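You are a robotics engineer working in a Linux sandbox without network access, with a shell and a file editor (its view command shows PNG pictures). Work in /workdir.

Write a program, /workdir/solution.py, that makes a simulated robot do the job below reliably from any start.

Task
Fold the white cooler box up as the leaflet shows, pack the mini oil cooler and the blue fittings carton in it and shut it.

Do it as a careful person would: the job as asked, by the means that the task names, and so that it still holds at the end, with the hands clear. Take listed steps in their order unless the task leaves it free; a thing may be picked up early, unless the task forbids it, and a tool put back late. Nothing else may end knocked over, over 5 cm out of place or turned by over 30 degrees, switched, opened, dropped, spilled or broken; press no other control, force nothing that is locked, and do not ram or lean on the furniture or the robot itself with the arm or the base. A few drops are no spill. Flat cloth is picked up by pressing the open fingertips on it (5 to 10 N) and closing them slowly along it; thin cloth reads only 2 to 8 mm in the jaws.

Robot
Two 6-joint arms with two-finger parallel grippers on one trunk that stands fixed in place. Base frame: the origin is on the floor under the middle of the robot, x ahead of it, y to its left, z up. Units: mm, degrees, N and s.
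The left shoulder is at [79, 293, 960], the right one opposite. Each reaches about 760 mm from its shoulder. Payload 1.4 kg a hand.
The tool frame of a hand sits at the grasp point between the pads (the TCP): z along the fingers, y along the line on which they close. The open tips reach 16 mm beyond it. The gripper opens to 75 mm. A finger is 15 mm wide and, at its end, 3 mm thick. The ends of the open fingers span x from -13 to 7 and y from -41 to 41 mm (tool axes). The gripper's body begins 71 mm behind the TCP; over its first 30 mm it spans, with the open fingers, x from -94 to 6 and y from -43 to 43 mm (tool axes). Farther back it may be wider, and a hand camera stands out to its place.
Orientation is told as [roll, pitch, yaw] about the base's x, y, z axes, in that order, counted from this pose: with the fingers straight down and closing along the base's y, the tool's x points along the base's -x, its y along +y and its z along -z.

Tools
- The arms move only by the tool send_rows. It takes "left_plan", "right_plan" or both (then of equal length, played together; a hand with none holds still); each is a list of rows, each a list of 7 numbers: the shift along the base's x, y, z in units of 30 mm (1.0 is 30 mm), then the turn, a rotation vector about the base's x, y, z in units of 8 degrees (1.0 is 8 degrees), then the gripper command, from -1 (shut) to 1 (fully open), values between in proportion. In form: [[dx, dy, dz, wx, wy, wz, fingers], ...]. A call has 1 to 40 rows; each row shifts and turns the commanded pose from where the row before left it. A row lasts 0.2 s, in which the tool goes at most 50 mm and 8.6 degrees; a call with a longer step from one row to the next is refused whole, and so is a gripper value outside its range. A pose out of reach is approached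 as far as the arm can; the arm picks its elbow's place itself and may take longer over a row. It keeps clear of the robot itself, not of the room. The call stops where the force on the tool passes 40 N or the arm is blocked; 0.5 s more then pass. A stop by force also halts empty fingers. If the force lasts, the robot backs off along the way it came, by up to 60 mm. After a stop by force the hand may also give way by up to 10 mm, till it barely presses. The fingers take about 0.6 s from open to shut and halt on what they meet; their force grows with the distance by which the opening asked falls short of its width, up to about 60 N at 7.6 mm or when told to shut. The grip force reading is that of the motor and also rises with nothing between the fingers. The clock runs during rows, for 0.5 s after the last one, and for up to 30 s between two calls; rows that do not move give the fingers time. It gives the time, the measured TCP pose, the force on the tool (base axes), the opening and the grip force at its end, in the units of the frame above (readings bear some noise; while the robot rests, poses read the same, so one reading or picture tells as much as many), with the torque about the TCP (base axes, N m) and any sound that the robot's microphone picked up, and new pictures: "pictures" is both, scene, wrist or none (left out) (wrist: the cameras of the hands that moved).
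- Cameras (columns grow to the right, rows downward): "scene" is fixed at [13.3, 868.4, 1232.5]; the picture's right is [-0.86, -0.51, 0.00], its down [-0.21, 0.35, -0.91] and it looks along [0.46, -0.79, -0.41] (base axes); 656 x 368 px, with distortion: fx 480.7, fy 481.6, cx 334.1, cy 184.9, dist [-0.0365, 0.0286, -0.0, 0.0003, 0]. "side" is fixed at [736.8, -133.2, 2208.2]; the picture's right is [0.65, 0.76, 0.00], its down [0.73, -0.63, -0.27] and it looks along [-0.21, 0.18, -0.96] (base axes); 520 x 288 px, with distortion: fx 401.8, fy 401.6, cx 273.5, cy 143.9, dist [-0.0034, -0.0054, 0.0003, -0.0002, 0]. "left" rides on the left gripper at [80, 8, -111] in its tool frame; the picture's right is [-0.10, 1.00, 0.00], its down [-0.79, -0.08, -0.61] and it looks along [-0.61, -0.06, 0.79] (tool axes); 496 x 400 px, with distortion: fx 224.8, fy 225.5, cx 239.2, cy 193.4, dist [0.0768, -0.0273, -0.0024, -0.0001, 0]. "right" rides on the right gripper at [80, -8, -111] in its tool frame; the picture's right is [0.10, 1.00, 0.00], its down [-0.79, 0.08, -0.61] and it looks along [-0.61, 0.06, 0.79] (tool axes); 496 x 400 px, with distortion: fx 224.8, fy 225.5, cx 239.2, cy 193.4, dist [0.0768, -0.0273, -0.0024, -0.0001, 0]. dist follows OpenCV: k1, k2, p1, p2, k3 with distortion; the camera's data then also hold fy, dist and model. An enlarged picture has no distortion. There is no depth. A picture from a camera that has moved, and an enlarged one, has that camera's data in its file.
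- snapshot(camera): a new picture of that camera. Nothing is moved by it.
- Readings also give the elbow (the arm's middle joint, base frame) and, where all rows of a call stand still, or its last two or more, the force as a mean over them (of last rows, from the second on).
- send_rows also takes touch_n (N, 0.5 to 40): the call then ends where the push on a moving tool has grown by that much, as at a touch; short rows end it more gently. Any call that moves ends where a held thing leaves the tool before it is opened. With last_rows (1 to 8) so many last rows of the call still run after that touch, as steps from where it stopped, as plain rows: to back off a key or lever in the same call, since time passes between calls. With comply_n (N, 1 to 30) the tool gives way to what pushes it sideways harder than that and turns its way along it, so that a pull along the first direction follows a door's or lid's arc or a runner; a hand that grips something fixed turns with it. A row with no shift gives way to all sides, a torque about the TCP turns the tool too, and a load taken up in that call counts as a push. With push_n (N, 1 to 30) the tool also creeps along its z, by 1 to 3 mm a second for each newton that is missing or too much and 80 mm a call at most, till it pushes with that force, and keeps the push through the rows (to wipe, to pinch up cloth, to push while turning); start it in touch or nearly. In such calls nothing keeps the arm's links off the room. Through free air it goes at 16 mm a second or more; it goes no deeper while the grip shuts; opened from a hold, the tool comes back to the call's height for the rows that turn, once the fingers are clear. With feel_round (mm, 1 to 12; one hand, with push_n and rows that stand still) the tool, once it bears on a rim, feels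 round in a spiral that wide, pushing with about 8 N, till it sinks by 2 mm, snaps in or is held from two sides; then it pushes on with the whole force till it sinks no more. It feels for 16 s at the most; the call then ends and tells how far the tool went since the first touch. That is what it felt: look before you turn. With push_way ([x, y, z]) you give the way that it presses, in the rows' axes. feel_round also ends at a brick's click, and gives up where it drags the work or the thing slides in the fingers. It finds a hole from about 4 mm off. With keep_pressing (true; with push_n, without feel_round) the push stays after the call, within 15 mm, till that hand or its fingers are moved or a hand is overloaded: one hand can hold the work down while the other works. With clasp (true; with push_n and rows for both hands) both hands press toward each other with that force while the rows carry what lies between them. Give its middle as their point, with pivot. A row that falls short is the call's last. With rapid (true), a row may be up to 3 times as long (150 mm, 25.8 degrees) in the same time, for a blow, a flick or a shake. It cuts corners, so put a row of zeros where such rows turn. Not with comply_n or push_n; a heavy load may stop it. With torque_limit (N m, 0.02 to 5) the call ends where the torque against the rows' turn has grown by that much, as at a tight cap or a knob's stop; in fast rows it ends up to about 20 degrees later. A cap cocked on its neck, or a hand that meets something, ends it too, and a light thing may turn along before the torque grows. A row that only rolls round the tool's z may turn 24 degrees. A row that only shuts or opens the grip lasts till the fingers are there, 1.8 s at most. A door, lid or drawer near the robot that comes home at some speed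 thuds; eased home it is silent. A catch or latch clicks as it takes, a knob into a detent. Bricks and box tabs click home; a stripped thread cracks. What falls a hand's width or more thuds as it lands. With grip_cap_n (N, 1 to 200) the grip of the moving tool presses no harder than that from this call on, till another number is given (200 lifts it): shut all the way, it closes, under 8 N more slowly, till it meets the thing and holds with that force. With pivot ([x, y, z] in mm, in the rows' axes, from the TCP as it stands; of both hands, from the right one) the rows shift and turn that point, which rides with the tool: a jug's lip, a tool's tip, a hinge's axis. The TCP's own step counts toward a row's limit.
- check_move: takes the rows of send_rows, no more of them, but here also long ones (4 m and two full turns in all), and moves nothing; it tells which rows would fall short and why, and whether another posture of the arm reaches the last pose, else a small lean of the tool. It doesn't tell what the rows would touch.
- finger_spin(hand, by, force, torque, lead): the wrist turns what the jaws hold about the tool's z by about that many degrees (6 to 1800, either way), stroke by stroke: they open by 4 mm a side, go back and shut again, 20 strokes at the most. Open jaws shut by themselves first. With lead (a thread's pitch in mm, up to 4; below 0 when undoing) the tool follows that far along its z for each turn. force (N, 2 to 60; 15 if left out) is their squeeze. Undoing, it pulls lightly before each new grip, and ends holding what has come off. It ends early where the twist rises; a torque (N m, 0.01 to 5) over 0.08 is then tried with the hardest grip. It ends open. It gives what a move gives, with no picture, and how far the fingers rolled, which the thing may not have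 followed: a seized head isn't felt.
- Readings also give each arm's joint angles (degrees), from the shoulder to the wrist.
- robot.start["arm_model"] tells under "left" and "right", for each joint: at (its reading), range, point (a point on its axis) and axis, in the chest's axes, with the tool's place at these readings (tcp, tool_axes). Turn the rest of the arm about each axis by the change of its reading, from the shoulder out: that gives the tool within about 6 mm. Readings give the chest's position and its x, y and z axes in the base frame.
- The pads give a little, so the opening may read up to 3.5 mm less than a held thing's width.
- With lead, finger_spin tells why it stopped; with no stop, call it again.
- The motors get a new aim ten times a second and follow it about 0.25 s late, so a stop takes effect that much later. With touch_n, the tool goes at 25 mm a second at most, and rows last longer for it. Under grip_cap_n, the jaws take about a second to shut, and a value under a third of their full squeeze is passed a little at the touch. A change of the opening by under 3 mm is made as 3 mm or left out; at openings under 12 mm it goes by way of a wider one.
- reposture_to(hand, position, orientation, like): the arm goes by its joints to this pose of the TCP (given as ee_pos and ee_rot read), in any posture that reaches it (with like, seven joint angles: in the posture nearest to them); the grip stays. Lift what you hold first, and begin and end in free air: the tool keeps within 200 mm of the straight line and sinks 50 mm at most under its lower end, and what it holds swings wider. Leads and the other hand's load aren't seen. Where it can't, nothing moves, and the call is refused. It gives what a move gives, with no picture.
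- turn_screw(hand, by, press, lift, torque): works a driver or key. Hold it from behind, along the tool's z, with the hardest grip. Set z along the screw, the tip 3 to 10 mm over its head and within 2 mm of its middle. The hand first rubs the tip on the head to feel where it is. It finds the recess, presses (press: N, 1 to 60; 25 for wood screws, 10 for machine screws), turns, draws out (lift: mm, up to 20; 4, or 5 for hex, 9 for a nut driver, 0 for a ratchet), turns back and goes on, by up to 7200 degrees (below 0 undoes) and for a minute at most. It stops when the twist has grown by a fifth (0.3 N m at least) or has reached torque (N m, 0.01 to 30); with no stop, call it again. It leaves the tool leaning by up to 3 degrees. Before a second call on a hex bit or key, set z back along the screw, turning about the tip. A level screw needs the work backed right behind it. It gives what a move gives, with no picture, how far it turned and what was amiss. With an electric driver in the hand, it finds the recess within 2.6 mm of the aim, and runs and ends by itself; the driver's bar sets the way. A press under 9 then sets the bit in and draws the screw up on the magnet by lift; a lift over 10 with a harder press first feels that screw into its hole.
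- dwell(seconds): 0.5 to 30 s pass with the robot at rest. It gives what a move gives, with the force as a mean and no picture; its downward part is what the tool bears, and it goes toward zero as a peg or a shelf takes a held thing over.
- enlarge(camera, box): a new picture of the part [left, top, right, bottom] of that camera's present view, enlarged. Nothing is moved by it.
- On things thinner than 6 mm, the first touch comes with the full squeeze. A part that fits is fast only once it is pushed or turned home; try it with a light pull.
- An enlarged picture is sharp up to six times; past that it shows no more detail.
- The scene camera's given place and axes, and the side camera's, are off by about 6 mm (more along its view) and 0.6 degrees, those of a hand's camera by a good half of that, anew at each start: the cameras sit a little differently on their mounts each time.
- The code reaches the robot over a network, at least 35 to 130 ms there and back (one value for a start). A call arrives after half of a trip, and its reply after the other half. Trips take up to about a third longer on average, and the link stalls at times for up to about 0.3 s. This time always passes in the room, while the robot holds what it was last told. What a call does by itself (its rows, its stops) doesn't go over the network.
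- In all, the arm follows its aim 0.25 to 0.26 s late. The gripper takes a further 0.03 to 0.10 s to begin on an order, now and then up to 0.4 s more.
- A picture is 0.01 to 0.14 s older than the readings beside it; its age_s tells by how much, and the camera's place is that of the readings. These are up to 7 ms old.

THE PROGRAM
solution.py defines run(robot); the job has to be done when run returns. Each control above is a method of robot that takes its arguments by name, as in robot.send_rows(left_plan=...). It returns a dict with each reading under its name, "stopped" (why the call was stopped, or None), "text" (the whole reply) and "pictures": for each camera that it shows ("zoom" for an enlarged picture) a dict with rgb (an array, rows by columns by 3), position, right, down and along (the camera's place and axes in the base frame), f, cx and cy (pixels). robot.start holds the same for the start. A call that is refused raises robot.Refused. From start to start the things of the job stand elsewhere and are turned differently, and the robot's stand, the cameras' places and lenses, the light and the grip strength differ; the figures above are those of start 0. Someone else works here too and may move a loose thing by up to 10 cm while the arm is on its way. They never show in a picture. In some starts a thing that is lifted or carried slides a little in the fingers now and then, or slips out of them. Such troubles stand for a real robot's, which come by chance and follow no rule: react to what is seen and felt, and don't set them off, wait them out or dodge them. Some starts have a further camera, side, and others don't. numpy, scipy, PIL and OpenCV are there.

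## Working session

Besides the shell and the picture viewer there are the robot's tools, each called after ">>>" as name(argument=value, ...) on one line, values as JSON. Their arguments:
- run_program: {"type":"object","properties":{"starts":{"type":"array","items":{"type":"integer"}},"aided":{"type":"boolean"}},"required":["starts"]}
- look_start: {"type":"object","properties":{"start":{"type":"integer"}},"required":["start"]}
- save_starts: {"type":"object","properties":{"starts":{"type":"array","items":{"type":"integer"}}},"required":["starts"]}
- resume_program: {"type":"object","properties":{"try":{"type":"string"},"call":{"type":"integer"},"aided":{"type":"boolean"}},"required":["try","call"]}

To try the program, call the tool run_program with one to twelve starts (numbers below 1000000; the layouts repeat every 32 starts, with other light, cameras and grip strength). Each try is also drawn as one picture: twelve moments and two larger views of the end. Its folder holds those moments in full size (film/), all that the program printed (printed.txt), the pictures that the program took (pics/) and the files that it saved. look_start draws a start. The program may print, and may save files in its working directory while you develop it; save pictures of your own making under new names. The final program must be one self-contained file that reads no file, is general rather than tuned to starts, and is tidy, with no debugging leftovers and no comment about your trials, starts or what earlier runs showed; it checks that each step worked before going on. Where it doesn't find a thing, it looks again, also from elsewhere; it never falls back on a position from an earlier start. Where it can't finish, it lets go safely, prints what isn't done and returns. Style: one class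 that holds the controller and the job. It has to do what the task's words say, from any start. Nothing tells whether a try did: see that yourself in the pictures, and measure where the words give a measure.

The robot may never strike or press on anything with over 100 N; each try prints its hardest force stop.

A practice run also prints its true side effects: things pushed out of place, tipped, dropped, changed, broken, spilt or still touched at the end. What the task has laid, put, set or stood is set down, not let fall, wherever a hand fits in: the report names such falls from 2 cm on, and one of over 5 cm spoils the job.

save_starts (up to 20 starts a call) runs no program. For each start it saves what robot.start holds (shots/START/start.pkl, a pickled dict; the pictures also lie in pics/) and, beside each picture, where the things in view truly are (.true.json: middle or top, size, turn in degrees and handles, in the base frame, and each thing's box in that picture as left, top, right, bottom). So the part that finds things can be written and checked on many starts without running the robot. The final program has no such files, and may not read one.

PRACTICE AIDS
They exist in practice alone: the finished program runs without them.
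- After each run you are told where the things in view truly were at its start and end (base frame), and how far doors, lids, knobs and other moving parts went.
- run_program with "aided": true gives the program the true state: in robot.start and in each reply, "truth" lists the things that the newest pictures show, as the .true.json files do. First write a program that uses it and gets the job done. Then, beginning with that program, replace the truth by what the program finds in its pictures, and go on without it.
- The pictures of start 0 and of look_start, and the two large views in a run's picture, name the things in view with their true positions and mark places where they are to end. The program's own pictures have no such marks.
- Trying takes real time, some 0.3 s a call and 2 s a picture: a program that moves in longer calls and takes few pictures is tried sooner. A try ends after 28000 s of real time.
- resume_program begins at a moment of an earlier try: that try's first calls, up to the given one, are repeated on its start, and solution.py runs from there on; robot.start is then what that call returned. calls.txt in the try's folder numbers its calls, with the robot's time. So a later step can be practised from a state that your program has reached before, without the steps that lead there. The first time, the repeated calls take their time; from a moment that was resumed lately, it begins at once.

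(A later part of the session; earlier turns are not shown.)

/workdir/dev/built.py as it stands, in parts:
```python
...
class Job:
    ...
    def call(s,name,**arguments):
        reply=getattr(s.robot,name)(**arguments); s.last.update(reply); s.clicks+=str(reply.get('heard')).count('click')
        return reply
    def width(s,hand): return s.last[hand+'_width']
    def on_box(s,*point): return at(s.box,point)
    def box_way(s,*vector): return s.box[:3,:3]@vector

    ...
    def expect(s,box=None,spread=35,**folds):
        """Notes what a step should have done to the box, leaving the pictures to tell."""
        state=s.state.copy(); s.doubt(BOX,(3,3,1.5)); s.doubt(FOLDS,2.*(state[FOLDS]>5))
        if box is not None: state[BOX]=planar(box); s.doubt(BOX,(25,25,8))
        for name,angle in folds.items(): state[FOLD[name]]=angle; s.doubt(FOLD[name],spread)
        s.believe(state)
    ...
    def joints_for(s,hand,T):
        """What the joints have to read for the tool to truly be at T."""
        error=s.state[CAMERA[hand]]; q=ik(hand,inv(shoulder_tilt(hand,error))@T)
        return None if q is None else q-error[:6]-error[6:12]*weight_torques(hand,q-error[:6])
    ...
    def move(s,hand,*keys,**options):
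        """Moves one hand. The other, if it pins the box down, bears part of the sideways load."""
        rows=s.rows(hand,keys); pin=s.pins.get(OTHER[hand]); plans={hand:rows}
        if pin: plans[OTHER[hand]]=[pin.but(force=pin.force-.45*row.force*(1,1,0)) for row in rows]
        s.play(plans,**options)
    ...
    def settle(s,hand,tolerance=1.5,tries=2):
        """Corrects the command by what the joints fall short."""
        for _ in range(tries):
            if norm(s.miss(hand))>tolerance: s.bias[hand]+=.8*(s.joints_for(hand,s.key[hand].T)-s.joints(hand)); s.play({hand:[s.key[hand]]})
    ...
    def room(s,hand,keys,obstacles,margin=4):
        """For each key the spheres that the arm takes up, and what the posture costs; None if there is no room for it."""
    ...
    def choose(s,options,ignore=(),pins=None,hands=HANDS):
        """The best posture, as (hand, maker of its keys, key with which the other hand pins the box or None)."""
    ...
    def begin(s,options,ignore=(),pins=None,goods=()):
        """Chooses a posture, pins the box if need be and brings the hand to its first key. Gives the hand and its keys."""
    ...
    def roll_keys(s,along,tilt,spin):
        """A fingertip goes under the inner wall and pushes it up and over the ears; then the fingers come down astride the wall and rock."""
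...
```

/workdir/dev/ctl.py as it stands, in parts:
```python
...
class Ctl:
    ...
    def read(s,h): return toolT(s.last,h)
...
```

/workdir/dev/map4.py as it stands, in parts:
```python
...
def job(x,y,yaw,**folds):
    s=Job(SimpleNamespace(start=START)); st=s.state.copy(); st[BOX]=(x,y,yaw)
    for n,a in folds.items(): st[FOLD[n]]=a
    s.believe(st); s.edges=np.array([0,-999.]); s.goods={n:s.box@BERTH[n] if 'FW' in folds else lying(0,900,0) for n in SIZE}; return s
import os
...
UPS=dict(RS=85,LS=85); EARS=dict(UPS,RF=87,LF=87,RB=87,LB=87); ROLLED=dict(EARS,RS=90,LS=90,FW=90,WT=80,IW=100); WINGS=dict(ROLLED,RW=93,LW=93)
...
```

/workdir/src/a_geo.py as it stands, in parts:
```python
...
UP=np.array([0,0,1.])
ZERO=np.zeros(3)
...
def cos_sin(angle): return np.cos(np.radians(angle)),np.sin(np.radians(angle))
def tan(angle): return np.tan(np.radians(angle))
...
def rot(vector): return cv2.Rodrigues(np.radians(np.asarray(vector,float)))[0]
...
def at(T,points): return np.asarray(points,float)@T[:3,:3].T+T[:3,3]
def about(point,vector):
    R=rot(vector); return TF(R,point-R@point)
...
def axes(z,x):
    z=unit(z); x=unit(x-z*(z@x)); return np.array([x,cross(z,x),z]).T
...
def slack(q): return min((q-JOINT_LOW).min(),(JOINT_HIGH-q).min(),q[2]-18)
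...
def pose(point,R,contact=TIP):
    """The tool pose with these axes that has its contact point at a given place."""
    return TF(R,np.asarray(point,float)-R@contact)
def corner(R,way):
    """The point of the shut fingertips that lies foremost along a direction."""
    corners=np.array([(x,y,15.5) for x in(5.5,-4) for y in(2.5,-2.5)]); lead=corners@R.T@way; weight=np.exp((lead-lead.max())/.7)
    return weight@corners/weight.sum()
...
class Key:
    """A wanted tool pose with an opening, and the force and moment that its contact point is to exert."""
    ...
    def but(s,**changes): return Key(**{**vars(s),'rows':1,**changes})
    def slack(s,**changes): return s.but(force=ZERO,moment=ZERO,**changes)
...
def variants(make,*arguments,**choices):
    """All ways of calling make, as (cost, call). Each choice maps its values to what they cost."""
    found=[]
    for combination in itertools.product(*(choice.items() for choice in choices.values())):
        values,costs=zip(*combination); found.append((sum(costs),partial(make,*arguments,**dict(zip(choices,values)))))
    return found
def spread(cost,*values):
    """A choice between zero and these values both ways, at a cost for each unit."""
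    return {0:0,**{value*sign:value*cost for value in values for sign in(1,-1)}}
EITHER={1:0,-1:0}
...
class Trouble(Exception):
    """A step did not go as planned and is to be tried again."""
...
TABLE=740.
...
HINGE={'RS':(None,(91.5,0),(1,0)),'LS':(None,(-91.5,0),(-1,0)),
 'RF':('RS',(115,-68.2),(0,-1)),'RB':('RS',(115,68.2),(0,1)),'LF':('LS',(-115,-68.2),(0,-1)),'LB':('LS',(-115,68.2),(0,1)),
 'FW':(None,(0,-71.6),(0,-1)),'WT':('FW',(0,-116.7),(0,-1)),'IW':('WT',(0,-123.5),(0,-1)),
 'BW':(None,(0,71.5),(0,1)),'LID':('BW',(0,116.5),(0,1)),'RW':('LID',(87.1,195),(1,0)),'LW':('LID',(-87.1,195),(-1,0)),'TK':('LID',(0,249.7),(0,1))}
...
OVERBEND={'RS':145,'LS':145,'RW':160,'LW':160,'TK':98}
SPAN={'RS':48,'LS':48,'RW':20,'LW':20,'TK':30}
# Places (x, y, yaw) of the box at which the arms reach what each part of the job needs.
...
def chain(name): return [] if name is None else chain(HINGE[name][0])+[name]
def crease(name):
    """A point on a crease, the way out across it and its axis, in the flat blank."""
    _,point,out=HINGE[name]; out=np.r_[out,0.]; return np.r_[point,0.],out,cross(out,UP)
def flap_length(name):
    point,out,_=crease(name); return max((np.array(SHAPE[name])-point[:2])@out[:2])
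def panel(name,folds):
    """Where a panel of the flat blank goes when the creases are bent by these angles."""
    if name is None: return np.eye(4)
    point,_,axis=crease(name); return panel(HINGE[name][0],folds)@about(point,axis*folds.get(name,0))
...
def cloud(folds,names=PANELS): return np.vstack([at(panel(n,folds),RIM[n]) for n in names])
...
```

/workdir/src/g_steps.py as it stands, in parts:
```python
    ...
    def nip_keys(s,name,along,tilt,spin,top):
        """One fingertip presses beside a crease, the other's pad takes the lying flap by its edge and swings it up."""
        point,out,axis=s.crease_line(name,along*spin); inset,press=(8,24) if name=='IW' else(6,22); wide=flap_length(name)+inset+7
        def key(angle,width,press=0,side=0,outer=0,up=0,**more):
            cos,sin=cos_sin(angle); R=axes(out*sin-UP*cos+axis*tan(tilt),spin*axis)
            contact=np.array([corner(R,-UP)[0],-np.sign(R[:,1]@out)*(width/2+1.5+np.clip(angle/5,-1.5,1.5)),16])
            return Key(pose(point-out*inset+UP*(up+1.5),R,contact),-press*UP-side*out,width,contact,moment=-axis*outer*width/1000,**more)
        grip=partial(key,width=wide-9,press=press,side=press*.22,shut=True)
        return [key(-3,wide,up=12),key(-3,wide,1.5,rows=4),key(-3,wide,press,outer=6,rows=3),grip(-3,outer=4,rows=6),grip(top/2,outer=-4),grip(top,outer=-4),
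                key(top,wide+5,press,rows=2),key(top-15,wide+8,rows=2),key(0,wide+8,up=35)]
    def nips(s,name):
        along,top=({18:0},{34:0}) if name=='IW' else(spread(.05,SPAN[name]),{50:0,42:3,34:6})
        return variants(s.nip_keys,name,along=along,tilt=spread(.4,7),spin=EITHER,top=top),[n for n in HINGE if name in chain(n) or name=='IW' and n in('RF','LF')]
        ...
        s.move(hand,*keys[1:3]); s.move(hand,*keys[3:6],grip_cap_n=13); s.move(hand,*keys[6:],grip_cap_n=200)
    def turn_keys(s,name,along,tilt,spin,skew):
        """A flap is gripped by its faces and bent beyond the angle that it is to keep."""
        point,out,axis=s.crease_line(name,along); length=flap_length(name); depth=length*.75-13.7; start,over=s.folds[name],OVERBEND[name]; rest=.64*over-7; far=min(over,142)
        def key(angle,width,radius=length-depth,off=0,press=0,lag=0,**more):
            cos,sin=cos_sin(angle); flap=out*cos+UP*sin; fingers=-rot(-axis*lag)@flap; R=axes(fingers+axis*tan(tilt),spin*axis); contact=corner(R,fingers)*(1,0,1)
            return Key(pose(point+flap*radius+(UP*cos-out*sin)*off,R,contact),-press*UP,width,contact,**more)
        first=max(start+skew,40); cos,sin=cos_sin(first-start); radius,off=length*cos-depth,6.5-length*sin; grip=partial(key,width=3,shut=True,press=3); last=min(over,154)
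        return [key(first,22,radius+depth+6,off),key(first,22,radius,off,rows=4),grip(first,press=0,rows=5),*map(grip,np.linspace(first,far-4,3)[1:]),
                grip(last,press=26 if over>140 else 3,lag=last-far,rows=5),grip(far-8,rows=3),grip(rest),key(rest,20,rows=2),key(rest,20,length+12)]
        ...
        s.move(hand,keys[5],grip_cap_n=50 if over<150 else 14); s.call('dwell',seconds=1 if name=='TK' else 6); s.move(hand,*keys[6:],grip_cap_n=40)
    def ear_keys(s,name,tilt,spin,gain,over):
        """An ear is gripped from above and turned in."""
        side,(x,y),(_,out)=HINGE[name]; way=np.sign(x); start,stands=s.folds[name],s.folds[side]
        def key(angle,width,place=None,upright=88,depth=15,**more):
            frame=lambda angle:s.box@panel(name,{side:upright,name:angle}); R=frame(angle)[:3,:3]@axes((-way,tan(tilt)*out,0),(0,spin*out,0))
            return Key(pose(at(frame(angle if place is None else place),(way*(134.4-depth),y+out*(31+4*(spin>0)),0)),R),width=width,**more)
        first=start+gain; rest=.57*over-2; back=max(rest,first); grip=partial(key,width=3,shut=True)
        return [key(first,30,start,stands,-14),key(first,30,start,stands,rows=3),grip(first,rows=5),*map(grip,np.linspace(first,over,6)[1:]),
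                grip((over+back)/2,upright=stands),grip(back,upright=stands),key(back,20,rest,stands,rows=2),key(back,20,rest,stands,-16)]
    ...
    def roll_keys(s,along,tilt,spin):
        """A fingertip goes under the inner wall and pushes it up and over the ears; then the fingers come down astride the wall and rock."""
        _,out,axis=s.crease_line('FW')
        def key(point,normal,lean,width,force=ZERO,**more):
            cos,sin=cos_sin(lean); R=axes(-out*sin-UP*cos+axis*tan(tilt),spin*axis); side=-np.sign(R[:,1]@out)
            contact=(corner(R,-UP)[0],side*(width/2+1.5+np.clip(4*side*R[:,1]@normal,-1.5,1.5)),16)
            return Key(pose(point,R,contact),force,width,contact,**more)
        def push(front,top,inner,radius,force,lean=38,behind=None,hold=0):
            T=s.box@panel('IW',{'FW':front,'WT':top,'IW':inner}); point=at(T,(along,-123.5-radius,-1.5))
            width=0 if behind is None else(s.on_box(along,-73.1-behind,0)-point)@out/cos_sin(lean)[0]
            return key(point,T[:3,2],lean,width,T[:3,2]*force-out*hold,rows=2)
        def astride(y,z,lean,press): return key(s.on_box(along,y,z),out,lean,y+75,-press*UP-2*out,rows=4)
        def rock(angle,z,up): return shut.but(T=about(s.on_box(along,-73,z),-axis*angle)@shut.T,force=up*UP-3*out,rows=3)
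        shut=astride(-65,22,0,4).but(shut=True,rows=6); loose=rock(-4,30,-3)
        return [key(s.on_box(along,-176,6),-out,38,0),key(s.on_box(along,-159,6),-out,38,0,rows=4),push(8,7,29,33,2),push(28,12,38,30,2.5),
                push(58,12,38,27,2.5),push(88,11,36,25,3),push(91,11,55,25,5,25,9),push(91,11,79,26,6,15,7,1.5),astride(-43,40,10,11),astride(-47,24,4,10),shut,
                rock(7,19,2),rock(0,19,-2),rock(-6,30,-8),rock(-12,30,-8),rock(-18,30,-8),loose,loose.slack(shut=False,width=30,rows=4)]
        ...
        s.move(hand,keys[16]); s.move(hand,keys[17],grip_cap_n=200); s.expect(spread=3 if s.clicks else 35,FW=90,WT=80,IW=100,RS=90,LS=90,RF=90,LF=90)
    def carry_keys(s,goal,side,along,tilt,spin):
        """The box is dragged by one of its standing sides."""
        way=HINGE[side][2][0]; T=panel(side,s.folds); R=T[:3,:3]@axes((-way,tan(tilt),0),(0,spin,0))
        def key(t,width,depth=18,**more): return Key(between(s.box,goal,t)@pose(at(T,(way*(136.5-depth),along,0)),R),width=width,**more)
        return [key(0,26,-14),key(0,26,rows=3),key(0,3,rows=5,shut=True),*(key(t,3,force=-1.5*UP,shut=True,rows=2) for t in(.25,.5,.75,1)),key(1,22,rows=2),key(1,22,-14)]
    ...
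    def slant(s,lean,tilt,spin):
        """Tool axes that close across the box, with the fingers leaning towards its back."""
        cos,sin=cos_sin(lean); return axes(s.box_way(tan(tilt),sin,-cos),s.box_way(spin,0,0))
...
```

```bash
cd /workdir; awk '$1>=49 && $1<=84' runs/066_start1/trace.txt | cut -c1-200; awk '$1>=128 && $1<=134' runs/066_start5/trace.txt | cut -c1-200; grep -o "RS[0-9]*" runs/066_start2/trace.txt | tr '\n' ' '
```

```text
49 t65 l want -45,267,68 at -49,267,65 F-2,-1,1 w0.0 r want 115,-95,68 at 115,-96,69 F4,2,-0 w0.0 |  B449,47,-14 t0
52 t68 l want -150,223,1 at -155,220,2 F1,0,-15 w0.0 r want 172,-7,1 at 171,-11,0 F-2,-0,-14 w0.0 |  B449,47,-14 t0
53 t72 l want -45,267,1 at -22,282,1 F4,-0,-9 w0.0 r want 115,-95,1 at 114,-101,-0 F-5,-5,-14 w0.0 |  B436,50,-46 t0
54 t73 l want -45,267,1 at -24,282,2 F0,-2,-10 w0.0 r want 115,-95,1 at 114,-99,1 F-5,-2,-14 w0.0 |  B436,50,-46 t0
55 t75 l want -45,267,1 at -27,280,1 F-2,-3,-11 w0.0 r want 115,-95,1 at 114,-100,0 F-5,-2,-15 w0.0 |  B436,50,-46 t0
56 t77 l want -45,267,1 at -20,287,2 F-2,-4,-2 w0.0 r want 115,-95,1 at 118,-92,4 F-1,1,-0 w0.0 |  B436,51,-45 t0
57 t79 l want -25,286,35 at -38,274,29 F-1,-1,1 w12.6 |  B433,50,-44 t0
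58 t81 r want 120,-95,36 at 112,-105,30 F-0,0,1 w11.9 |  B432,47,-44 t0
59 t82 l want -25,286,68 at -37,275,64 F3,2,0 w12.6 r want 120,-95,69 at 114,-102,66 F0,-1,1 w11.9 |  B432,47,-44 t0
62 t84 l want -105,195,68 at -119,183,63 F-0,-0,1 w0.0 r want 115,0,68 at 109,-8,66 F1,5,-0 w0.0 |  B432,47,-44 t0
65 t88 l want -91,201,1 at -109,189,1 F2,1,-16 w0.0 r want 129,7,1 at 124,-4,-0 F-1,-1,-15 w0.0 |  B432,47,-44 t0
66 t90 l want -105,195,1 at -115,186,0 F-7,-3,-17 w0.0 r want 115,-0,1 at 118,-6,-0 F-7,-2,-17 w0.0 |  B432,47,-44 t0
67 t91 l want -105,195,1 at -113,187,1 F-4,-1,-16 w0.0 r want 115,-0,1 at 118,-6,0 F-6,1,-14 w0.0 |  B432,47,-45 t0
68 t93 l want -105,195,1 at -112,188,1 F-3,-0,-16 w0.0 r want 115,-0,1 at 118,-5,0 F-7,1,-15 w0.0 |  B432,47,-45 t0
69 t94 l want -105,195,1 at -111,189,1 F-2,-1,-16 w0.0 r want 115,-0,1 at 117,-5,0 F-8,3,-15 w0.0 |  B432,47,-45 t0
70 t95 l want -111,189,1 at -110,188,1 F0,1,-14 w0.0 r want 117,-5,0 at 122,-5,0 F-1,-2,-16 w0.0 |  B432,47,-45 t0
71 t97 l want -111,189,68 at -122,179,66 F-1,-2,0 w0.0 r want 117,-5,68 at 118,-13,66 F1,-1,1 w0.0 |  B431,47,-44 t0
74 t100 l want -115,92,68 at -127,77,66 F-1,-1,1 w0.0 r want 115,-95,68 at 110,-103,63 F-2,-2,0 w0.0 |  B431,47,-44 t0
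77 t103 l want -102,97,1 at -118,82,2 F1,1,-17 w0.0 r want 129,-89,1 at 123,-100,1 F-0,-0,-15 w0.0 |  B431,47,-44 t0
78 t105 l want -115,92,1 at -124,80,1 F-4,-1,-18 w0.0 r want 115,-95,1 at 117,-104,-1 F-6,-2,-18 w0.0 |  B431,47,-44 t0
79 t106 l want -115,92,1 at -124,81,1 F-4,-0,-18 w0.0 r want 115,-95,1 at 117,-101,1 F-7,-1,-17 w0.0 |  B431,47,-44 t0
80 t108 l want -115,92,1 at -121,83,2 F-2,0,-18 w0.0 r want 115,-95,1 at 117,-101,1 F-8,1,-17 w0.0 |  B431,47,-44 t0
81 t109 l want -115,92,1 at -120,83,2 F-2,3,-17 w0.0 r want 115,-95,1 at 117,-100,1 F-8,3,-17 w0.0 |  B431,47,-44 t0
82 t110 l want -120,83,2 at -119,81,2 F1,-1,-17 w0.0 r want 117,-100,1 at 121,-101,1 F-0,-1,-14 w0.0 |  B431,47,-44 t0
83 t112 l want -120,83,68 at -132,70,67 F1,0,1 w0.0 r want 117,-100,68 at 117,-108,65 F-0,-0,0 w0.0 |  B430,47,-44 t0
128 t177 r want 105,195,67 at 106,198,70 F0,5,-0 w0.0 |  B346,-4,-67 t0
129 t179 l want -115,0,68 at -114,-3,65 F-1,-1,0 w0.0 |  B346,-4,-67 t0
132 t182 l want -81,-62,1 at -85,-66,1 F-1,0,-13 w0.0 r want 43,205,2 at 50,201,-1 F-0,0,-13 w0.0 |  B346,-4,-67 t0
133 t186 l want -115,0,1 at -115,-14,3 F-0,1,-2 w0.0 r want 105,195,2 at 97,204,5 F1,0,0 w0.0 |  B362,12,-83 t0
134 t188 l want -118,-13,36 at -120,-6,34 F-0,-0,1 w12.0 |  B362,15,-83 t0
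RS49 RS20 RS RS20 RS138 RS142 RS84 RS RS84 RS81 RS RS87 RS80 RS84 RS74 RS74 RS86 RS71 RS75 RS79 RS79 RS80 RS78 RS76 RS72 RS70 RS67 RS68 RS72 RS74 RS76 RS78 RS79 RS87 RS88 RS87 RS84 RS84 
```

```bash
cd /workdir; python3 - <<'E'
p='src/g_steps.py'; t=open(p).read()
a=t.index("    def turn_keys("); b=t.index("    def ear_keys(")
new='''    def pinch_keys(s,name,along,tilt,spin,skew):
        """The keys that take a flap by its faces, and a maker of further ones that hold it at an angle to the table."""
        point,out,axis=crease(name); point=point+axis*along; out,axis=s.box_way(*out),s.box_way(*axis); length=flap_length(name)
        hinge=lambda front:at(s.box@panel(name,{**s.folds,'FW':front}),point); start=sum(s.folds[n] for n in chain(name)); first=max(start+skew*(start<50),40)
        headroom=hinge(s.folds['FW'])[2]+length*cos_sin(start)[1]-TABLE-6; depth=min(length*.75-13.7,headroom/cos_sin(first)[1]); cos,sin=cos_sin(first-start)
        def key(angle,width=3,force=ZERO,back=0,off=0,lag=0,front=s.folds['FW'],**more):
            c,n=cos_sin(angle); flap=out*c+UP*n; fingers=-rot(-axis*lag)@flap; R=axes(fingers+axis*tan(tilt),spin*axis); contact=corner(R,fingers)*(1,0,1)
            return Key(pose(hinge(front)+flap*(length*cos-depth+back)+(UP*c-out*n)*off,R,contact),force,width,contact,shut=width==3,**more)
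        return [key(first,22,back=depth+6,off=6.5-length*sin),key(first,22,off=6.5-length*sin,rows=4),key(first,rows=5)],first,key
    def turn_keys(s,name,**posture):
        """A flap is bent beyond the angle that it is to keep."""
        entry,first,key=s.pinch_keys(name,**posture); over=OVERBEND[name]; rest=.64*over-5; far=min(over,142); last=min(over,154); press=-3*UP
        return [*entry,*(key(angle,force=press) for angle in np.linspace(first,far-4,3)[1:]),key(last,force=-26*UP if over>140 else press,lag=last-far,rows=5),
                key(far-8,force=press,rows=3),key(rest,force=press),key(rest,20,rows=2),key(rest,20,back=30)]
    def pinches(s,make,name,**more):
        options=variants(make,name,along=spread(.05,SPAN[name]),tilt=spread(.2,12,22,30,37),spin=EITHER,skew={15:0,28:2.6},**more)
        return options,[n for n in HINGE if name in chain(n) or n in chain(name)]
    def turns(s,name): return s.pinches(s.turn_keys,name)
    def turn(s,name):
        hand,keys=s.begin(*s.turns(name)); over=OVERBEND[name]; s.expect(**{name:.64*over-7}); s.move(hand,keys[1]); s.move(hand,*keys[2:5],grip_cap_n=50)
        if s.width(hand)<1: raise Trouble('the flap is not in the fingers')
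        s.move(hand,keys[5],grip_cap_n=50 if over<150 else 14); s.call('dwell',seconds=1 if name=='TK' else 6); s.move(hand,*keys[6:],grip_cap_n=40)
    def hoist_keys(s,name,over,**posture):
        """The front wall is drawn up by the inner wall, which is then bent over."""
        entry,first,key=s.pinch_keys(name,**posture); start=s.folds['FW']
        def up(front):
            cos,sin=cos_sin(front); return key(max(first,front+30),force=s.box_way(0,sin,cos)*4.5,front=front,rows=3)
        return [*entry,*map(up,np.linspace(start,72,4)[1:]),key(112,front=45,rows=3),key(over,force=-6*UP,front=25,rows=4),
                key(over-40,front=32),key(over-40,20,front=32,rows=2),key(over-40,20,back=32,front=32)]
    def base_pins(s,swept): return partial(s.pins_on,[(0,30),(40,30),(-40,30),(0,10)],22,swept)
    def hoists(s): return *s.pinches(s.hoist_keys,'IW',over={132:0,122:4}),s.base_pins([cloud({'FW':72,'IW':30},['IW'])])
    def hoist(s):
        hand,keys=s.begin(*s.hoists()); s.expect(spread=8,FW=33,WT=2,IW=52); s.move(hand,keys[1]); s.move(hand,*keys[2:6],grip_cap_n=50)
        if s.width(hand)<1: raise Trouble('the flap is not in the fingers')
        s.move(hand,*keys[6:8]); s.call('dwell',seconds=4); s.move(hand,*keys[8:],grip_cap_n=40)
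'''
t=t[:a]+new+t[b:]
a=t.index("        def push(front,top,inner,radius"); b=t.index("    def carry_keys(")
new='''        def push(front,force,width,back=0,rows=2):
            cos,sin=cos_sin(40); R=axes(-out*sin-UP*cos+axis*tan(tilt),spin*axis); contact=(corner(R,-UP)[0],np.sign(R[:,1]@out)*width/2,5+back)
            T=s.box@panel('FW',{'FW':front}); knee=at(T,(along,-121,-1.5)); way=T[:3,2]
            return Key(pose(knee-way*3*(force==0),R,contact),way*force,width,contact,rows)
        def fold(inner,force,lean):
            T=s.box@panel('IW',{'FW':90,'WT':8,'IW':inner}); point=at(T,(along,-149.5,-1.5))
            return key(point,T[:3,2],lean,(s.on_box(along,-78,0)-point)@out/cos_sin(lean)[0],T[:3,2]*force-out*4,rows=3)
        def astride(y,z,lean,press): return key(s.on_box(along,y,z),out,lean,y+75,-press*UP-2*out,rows=4)
        def rock(angle,z,up): return shut.but(T=about(s.on_box(along,-73,z),-axis*angle)@shut.T,force=up*UP-3*out,rows=3)
        shut=astride(-65,22,0,4).but(shut=True,rows=6); loose=rock(-4,30,-3); start=s.folds['FW']
        return [push(start,0,58,50),push(start,0,58,rows=5),push(start+5,1.5,58),push(max(70,start+10),3,50),push(90,4,44),fold(65,1,25),fold(82,3,15),
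                astride(-43,40,10,9),astride(-47,24,4,10),shut,rock(7,19,2),rock(0,19,-2),rock(-6,30,-8),rock(-12,30,-8),rock(-18,30,-8),loose,loose.slack(shut=False,width=30,rows=4)]
    def rolls(s):
        swept=[cloud({**s.folds,'FW':90,'WT':0,'IW':angle},['FW','IW']) for angle in(45,90)]
        return variants(s.roll_keys,along=spread(.05,20),tilt=spread(.15,12,25),spin=EITHER),HINGE,s.base_pins(swept)
    def roll(s):
        hand,keys=s.begin(*s.rolls()); s.clicks=0; s.expect(FW=60,IW=70); s.move(hand,*keys[1:4])
        for key in keys[4:7]: s.move(hand,key); s.settle(hand,4,1)
        s.move(hand,*keys[7:9]); s.move(hand,keys[9],grip_cap_n=40)
        for _ in range(3):
            if s.width(hand)>12: s.move(hand,*keys[10:12],grip_cap_n=50)
        for key in keys[12:15]:
            if s.clicks<2: s.move(hand,key,grip_cap_n=40)
        s.move(hand,keys[15]); s.move(hand,keys[16],grip_cap_n=200)
        if s.clicks: s.know(FW=90,WT=80,IW=100,RS=90,LS=90,RF=90,LF=90)
'''
t=t[:a]+new+t[b:]
t=t.replace('"""A fingertip goes under the inner wall and pushes it up and over the ears; then the fingers come down astride the wall and rock."""','"""One finger pushes the front wall upright, the other folds the inner wall down over the ears; then they grip the wall and rock."""')
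t=t.replace("inset,press=(8,24) if name=='IW' else(6,22)","inset,press=(5,24) if name=='IW' else(6,22)").replace("({18:0},{34:0})","({23:0},{34:0})")
open(p,'w').write(t)
p='src/a_geo.py'; t=open(p).read()
t=t.replace("SPAN={'RS':48,'LS':48,'RW':20,'LW':20,'TK':30}","SPAN={'RS':48,'LS':48,'RW':20,'LW':20,'TK':30,'IW':22}")
open(p,'w').write(t)
E
cat > dev/map5.py <<'E'
import sys; sys.path.insert(0,'/workdir/dev')
from map4 import *
def co(s,*a,**k):
    if not os.environ.get('PINS'): a=a[:2]
    try: h,m,p=s.choose(*a,**k)
    except Trouble: return 99,'-'
    return [c for c,mm in a[0] if mm is m][0]+s.room(h,m(),[])[1],h[0]
def sym(*r):
    c=max(x[0] for x in r); h=r[-1][1]
    return '--' if c>=99 else h+str(min(9,int(c/2)))
def flap(a,n,**f): s=job(*a,**f); r=co(s,*s.nips(n)); s=job(*a,**f,**{n:17}); return sym(r,co(s,*s.turns(n))) if r[0]<99 else'--'
def sides(a): return flap(a,'RS')+flap(a,'LS')
def ears(a):
    o=''; f=dict(UPS)
    for n in('RF','LF','LB','RB'): s=job(*a,**f); o+=sym(co(s,*s.ears(n))); f[n]=87
    return o
def front(a):
    s=job(*a,**EARS); o=sym(co(s,*s.nips('IW'))); s=job(*a,**EARS,IW=17); o+=sym(co(s,*s.hoists())); s=job(*a,**EARS,FW=33,IW=52); return o+sym(co(s,*s.rolls()))
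def wings(a): return ''.join(flap(a,n,**ROLLED) for n in('RW','LW','TK'))
if __name__=='__main__':
    f=eval(sys.argv[1]); X,Y,W=map(eval,sys.argv[2:5])
    with Pool(2) as p:
        for w in W:
            R=p.map(f,[(x,y,w) for x in X for y in Y]); print('yaw',w,'Y',list(Y))
            for i,x in enumerate(X): print('  ',x,' '.join(R[i*len(Y):(i+1)*len(Y)]))
E
export OMP_NUM_THREADS=1; time python3 dev/map5.py sides "(340,370,400,430)" "range(-60,271,30)" "(-30,-45,-60,-75,-90,-105,-120)"
```

```text
yaw -30 Y [-60, -30, 0, 30, 60, 90, 120, 150, 180, 210, 240, 270]
   340 r5-- r4-- r4-- r4-- r4-- r4-- ---- ---- ---- ---- ---- ----
   370 r5-- r5-- r4-- r4-- r4-- r5-- r6-- r4-- r4-- r5-- ---- ----
   400 r9r4 r7r4 r6r4 r6r4 r6-- r6-- r6-- ---- ---- ---- ---- ----
   430 --r3 --r3 --r3 --r3 --r4 --r6 --r6 ---- ---- ---- ---- ----
yaw -45 Y [-60, -30, 0, 30, 60, 90, 120, 150, 180, 210, 240, 270]
   340 r2-- r2-- r2-- r2-- r2-- r2-- r2-- r2-- r3-- r3-- ---- ----
   370 r3-- r3-- r2-- r2-- r2-- r2-- r2-- r3-- r3-- r3-- r4-- ----
   400 r3r3 r3r3 r3r4 r3r4 r3r4 r3-- r3-- r3-- r3-- r3l7 r4l6 --l4
   430 r3r1 r3r2 r3r2 r3r3 r3r3 r3r5 r3-- r3-- r3-- r4l9 r4l6 --l4
yaw -60 Y [-60, -30, 0, 30, 60, 90, 120, 150, 180, 210, 240, 270]
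   340 r1-- r1-- r1-- r1-- r2-- r2-- r3-- r3l7 r5l6 --l4 --l3 --l2
   370 r1r4 r1r4 r1r7 r1-- r2-- r2-- r3l7 r3l6 --l4 --l3 --l3 l9l2
   400 r2r3 r1r3 r1r3 r2-- r2-- r3-- r3l9 r3l6 r4l4 --l2 --l2 --l1
   430 r2r3 r2r3 r2r3 r2-- r3-- r3-- r3l7 r3l6 r4l4 --l3 --l2 --l2
yaw -75 Y [-60, -30, 0, 30, 60, 90, 120, 150, 180, 210, 240, 270]
   340 r1-- r2-- r2-- r3l9 r5l6 r4l5 --l3 --l3 --l1 --l0 l7l0 l5l0
   370 r1-- r2-- r3-- r3l8 r3l6 r3l4 --l3 --l2 --l1 l8l1 l6l0 l4l0
   400 r1-- r2-- r3-- r4l8 r3l5 r3l4 --l3 --l2 --l2 --l1 l6l1 l3l0
   430 r1r6 r2-- r4-- r5-- r4l5 r3l4 r4l3 --l3 --l2 --l1 l5l1 l4l1
yaw -90 Y [-60, -30, 0, 30, 60, 90, 120, 150, 180, 210, 240, 270]
   340 r2-- r3l6 r4l4 r6l3 --l2 --l2 --l1 --l0 l6l0 l4l0 l4l0 l2l1
   370 r3-- r3l5 r4l4 r5l3 --l3 --l2 --l1 l6l1 l4l0 l4l0 l3l0 l2l1
   400 r3-- r4l5 r4l4 r5l4 --l3 --l2 --l1 l7l1 l5l1 l3l0 l3l1 l2l1
   430 r4-- r4l5 r5l5 r5l4 --l4 --l3 --l2 l5l1 l3l1 l4l1 l3l1 l2l1
yaw -105 Y [-60, -30, 0, 30, 60, 90, 120, 150, 180, 210, 240, 270]
   340 r6l5 r9l3 --l2 --l2 --l1 l8l1 l5l0 l4l0 l3l1 l3l1 l2l2 l0l2
   370 r6l3 r8l3 --l3 --l2 --l1 l5l1 l4l0 l3l1 l2l1 l2l1 l1l2 l1l2
   400 r5l3 r8l4 --l3 --l2 --l1 l5l1 l3l1 l3l1 l2l1 l2l2 l1l2 l1l3
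   430 r5l4 --l5 --l4 --l2 l6l1 l3l1 l3l1 l3l1 l2l2 l2l2 l1l2 l1l3
yaw -120 Y [-60, -30, 0, 30, 60, 90, 120, 150, 180, 210, 240, 270]
   340 --l2 --l1 --l1 --l1 --l1 --l1 l5l1 l3l2 l3l2 l2l3 l1l4 l1l5
   370 --l2 --l1 l7l1 l4l1 l4l1 l4l1 l3l2 l3l2 l1l3 l1l3 l1l4 l1l5
   400 --l2 --l2 l3l1 l3l1 l3l2 l2l2 l2l2 l1l2 l1l3 l0l3 l0l3 l1l6
   430 --l3 --l2 l3l2 l3l2 l3l2 l2l2 l2l3 l1l3 l1l3 l1l3 l1l5 l1l6
real	4m48.788s
user	8m57.276s
sys	0m0.347s
```

```bash
cd /workdir; export OMP_NUM_THREADS=1; time python3 dev/map5.py front "(340,370,400)" "range(-30,121,30)" "(-15,0,15,30)"; time python3 dev/map5.py ears "(345,370,395)" "range(-15,106,30)" "(-10,0,10)"
```

```text
yaw -15 Y [-30, 0, 30, 60, 90, 120]
   340 r1r3-- l1r4-- l0r5-- l0r8-- l0r7-- l0----
   370 r0r3-- r0r4-- l0r5-- l0r6-- l0l6-- l0l4--
   400 r0r3-- r1r4-- l1r5-- l0r6-- l0l5-- l0l3--
yaw 0 Y [-30, 0, 30, 60, 90, 120]
   340 r0r1-- r0r2-- r0r3-- l0r3-- l0r4-- l0r5--
   370 r0r1-- r0r2-- r1r3-- l0r3-- l0r4-- l0r5--
   400 r0r2-- r0r2-- r1r3-- l1r3-- l0r3-- l0r6--
yaw 15 Y [-30, 0, 30, 60, 90, 120]
   340 r0r0-- r0r1-- r0r1-- l0r2-- l0r2-- l0r3--
   370 r0r1-- r0r1-- r0r2-- r1r2-- l0r2-- l0r3--
   400 r0r1-- r0r1-- r0r2-- r1r2-- l2r3-- l0r3--
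yaw 30 Y [-30, 0, 30, 60, 90, 120]
   340 r0r1-- r0r1-- r0r1-- r0r1-- l0r1-- l0r2--
   370 r0r1-- r0r1-- r0r1-- r0r1-- r1r1-- l0r2--
   400 r0r2-- r0r1-- r0r1-- r0r1-- r1r2-- l2r2--
yaw -10 Y [-15, 15, 45, 75, 105]
   345 r0l2l2l1 r1l1l2l0 r2l0l1l0 r2l0l0l0 l2l0l0l0
   370 r0l1l2l1 r0l0l1l1 r1l0l1l0 r2l0l0l0 l5l0l0l0
   395 r0l0l2l3 r1l0l1l2 r2l0l0l2 r9l0l0l1 r9l0l0l1
yaw 0 Y [-15, 15, 45, 75, 105]
   345 r0r2l3l0 r0r3l2l0 r0l3l2l0 r2l2l2l0 l2l1l2l0
   370 r0r2l2l1 r1r2l2l0 r1l2l2l0 r3l1l2l0 l5l0l1l0
   395 r1r2l2l1 r1l2l2l1 r3l1l2l1 r9l0l2l0 r9l0l1l0
yaw 10 Y [-15, 15, 45, 75, 105]
   345 r0r2r1l1 r1r2r2l0 r1r2r2l0 r2r2l3l0 l3r2l2l0
   370 r1r1r0l0 r1r2r1l0 r2r2r1l0 r9r2l2l0 l4r2l2l0
   395 r2r1r0l1 r3r2r0l0 r9r2l3l0 r9r2l2l0 r9l2l2l0
real	1m8.153s
user	1m58.499s
sys	0m0.274s

real	0m17.455s
user	0m31.733s
sys	0m0.190s
```

```bash
cd /workdir; export OMP_NUM_THREADS=1; cat > /tmp/a.py <<'E'
import sys; sys.path.insert(0,'/workdir/dev')
from map5 import *
np.set_printoptions(precision=0,suppress=True,linewidth=200)
s=job(370,20,5,**EARS,FW=33,IW=52)
for k in s.roll_keys(0,0,1): print(at(inv(s.box)@k.T,k.contact),at(inv(s.box)@k.T,TIP),round(k.width),s.joints_for('right',k.T),bool(s.room('right',[k],[])),k.force)
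E
python3 /tmp/a.py
```

```text
[   0. -115.   23.] [   1. -118.   72.] 58 [ 13.  35. 105.  33.  51.  11.] True [-0.  0.  0.]
[   0. -115.   23.] [  1. -86.  33.] 58 [ 18.  41. 106.  23.  51.  17.] True [-0.  0.  0.]
[   0. -111.   29.] [  1. -82.  39.] 58 [ 19.  40. 105.  23.  51.  18.] True [-0.  1.  1.]
[  0. -90.  46.] [  1. -64.  54.] 50 [ 21.  39. 104.  24.  52.  21.] True [-0.  3.  1.]
[  0. -73.  49.] [  1. -49.  55.] 44 [ 23.  39. 104.  23.  52.  23.] True [-0.  4.  0.]
[  0. -46.  61.] [  1. -63.  53.] 35 [27. 38. 97. 34. 67. 24.] True [-0.  4. -1.]
[  0. -45.  53.] [  1. -62.  49.] 35 [31. 41. 91. 41. 77. 26.] True [-0.  4. -3.]
[  0. -43.  40.] [  1. -59.  37.] 32 [33. 44. 88. 43. 81. 28.] True [-0.  2. -9.]
[ -0. -47.  24.] [  1. -61.  23.] 28 [35. 47. 84. 46. 87. 30.] True [ -0.   2. -10.]
[  0. -65.  22.] [  1. -70.  22.] 10 [35. 48. 83. 49. 90. 30.] True [-0.  2. -4.]
[  0. -65.  23.] [  1. -70.  22.] 10 [33. 45. 88. 43. 84. 28.] True [-0.  3.  2.]
[  0. -65.  22.] [  1. -70.  22.] 10 [35. 48. 83. 49. 90. 30.] True [-0.  3. -2.]
[  0. -66.  21.] [  1. -71.  22.] 10 [37. 51. 77. 54. 95. 32.] True [-0.  3. -8.]
[ -0. -67.  21.] [  1. -72.  22.] 10 [ 39.  55.  71.  61. 100.  35.] True [-0.  3. -8.]
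[  0. -68.  20.] [  1. -73.  21.] 10 [ 41.  59.  64.  67. 105.  37.] True [-0.  3. -8.]
[ -0. -66.  21.] [  1. -71.  22.] 10 [37. 50. 79. 53. 93. 32.] True [-0.  3. -3.]
[ -0. -66.  21.] [  1. -71.  22.] 30 [37. 50. 79. 53. 93. 32.] True [0. 0. 0.]
```

```bash
cd /workdir; python3 - <<'E'
p='src/g_steps.py'; t=open(p).read()
a=t.index("        def key(point,normal,lean,width,force=ZERO,**more):"); b=t.index("        def rock(angle")
new='''        def push(front,width,force=0,lean=40,down=0,back=0,rows=2):
            T=s.box@panel('FW',{'FW':front}); R=s.slant(lean,tilt,spin); past=11*(front<90-lean); way=T[:3,2]
            contact=(corner(R,-UP)[0],np.sign(R[:,1]@out)*width/2,16-past+back)
            return Key(pose(at(T,(along,-110-past,-1.5 if force else -5)),R,contact),way*force-down*UP,width,contact,rows)
        def astride(y,z,lean,press):
            R=s.slant(lean,tilt,spin); contact=(corner(R,-UP)[0],-np.sign(R[:,1]@out)*(y+75)/2,16)
            return Key(pose(s.on_box(along,y,z),R,contact),-press*UP-2*out,y+75,contact,4)
'''
t=t[:a]+new+t[b:]
t=t.replace("push(start,0,58,50),push(start,0,58,rows=5),push(start+5,1.5,58),push(max(70,start+10),3,50),push(90,4,44),fold(65,1,25),fold(82,3,15),","push(start,58,back=50),push(start,58,rows=5),push(start+5,58,1.5),push(max(70,start+10),50,3.5),push(90,44,4.5),push(90,36,4.5,25,1.5),push(90,31,4,15,4),")
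open(p,'w').write(t)
p='dev/map4.py'; t=open(p).read(); t=t.replace("if 'FW' in folds else","if 'WT' in folds else"); open(p,'w').write(t)
E
export OMP_NUM_THREADS=1; time PINS=1 python3 dev/map5.py front "(345,370,395)" "range(0,61,30)" "(-5,5,15)"; time PINS=1 python3 dev/map5.py ears "(345,370,395)" "range(0,61,30)" "(-8,0,8)"
```

```text
yaw -5 Y [0, 30, 60]
   345 r0r5r0 l0r5r0 l0r6r2
   370 r0r6r0 r1r5r1 l0r9r3
   395 r1r3r0 r2r5r1 l1r8r1
yaw 5 Y [0, 30, 60]
   345 r0r4r0 r0r3r0 l0r5r2
   370 r0r5r0 r0r4r1 l1r6r1
   395 r0r3r1 r1r5r1 r2r6r1
yaw 15 Y [0, 30, 60]
   345 r0r2r0 r0r4r0 l0r3r2
   370 r0r6r0 r0r6r2 r1r6r2
   395 r0r6r1 r0r6r2 r1r6r2
yaw -8 Y [0, 30, 60]
   345 r0r5l3l0 r1r6l3l0 r1l0l3l0
   370 r0r5l3l1 r0r5l3l1 r1r7l1l0
   395 r1r4l3l2 r2r5l3l1 r3r6l0l1
yaw 0 Y [0, 30, 60]
   345 r0r2l2l0 r0r4l2l0 r1r5l3l0
   370 r0r2l2l0 r1r3l2l0 r2r4l3l0
   395 r1r2l2l1 r2r2l3l1 r9r3l3l0
yaw 8 Y [0, 30, 60]
   345 r0r2r2l0 r1r2r2l0 r1r2l3l0
   370 r1r2r1l0 r1r2r2l0 r3r2l2l0
   395 r2r2r0l1 r4r2r1l0 r9r2l2l0
real	2m46.237s
user	5m4.239s
sys	0m0.217s

real	4m43.450s
user	8m33.327s
sys	0m0.269s
```

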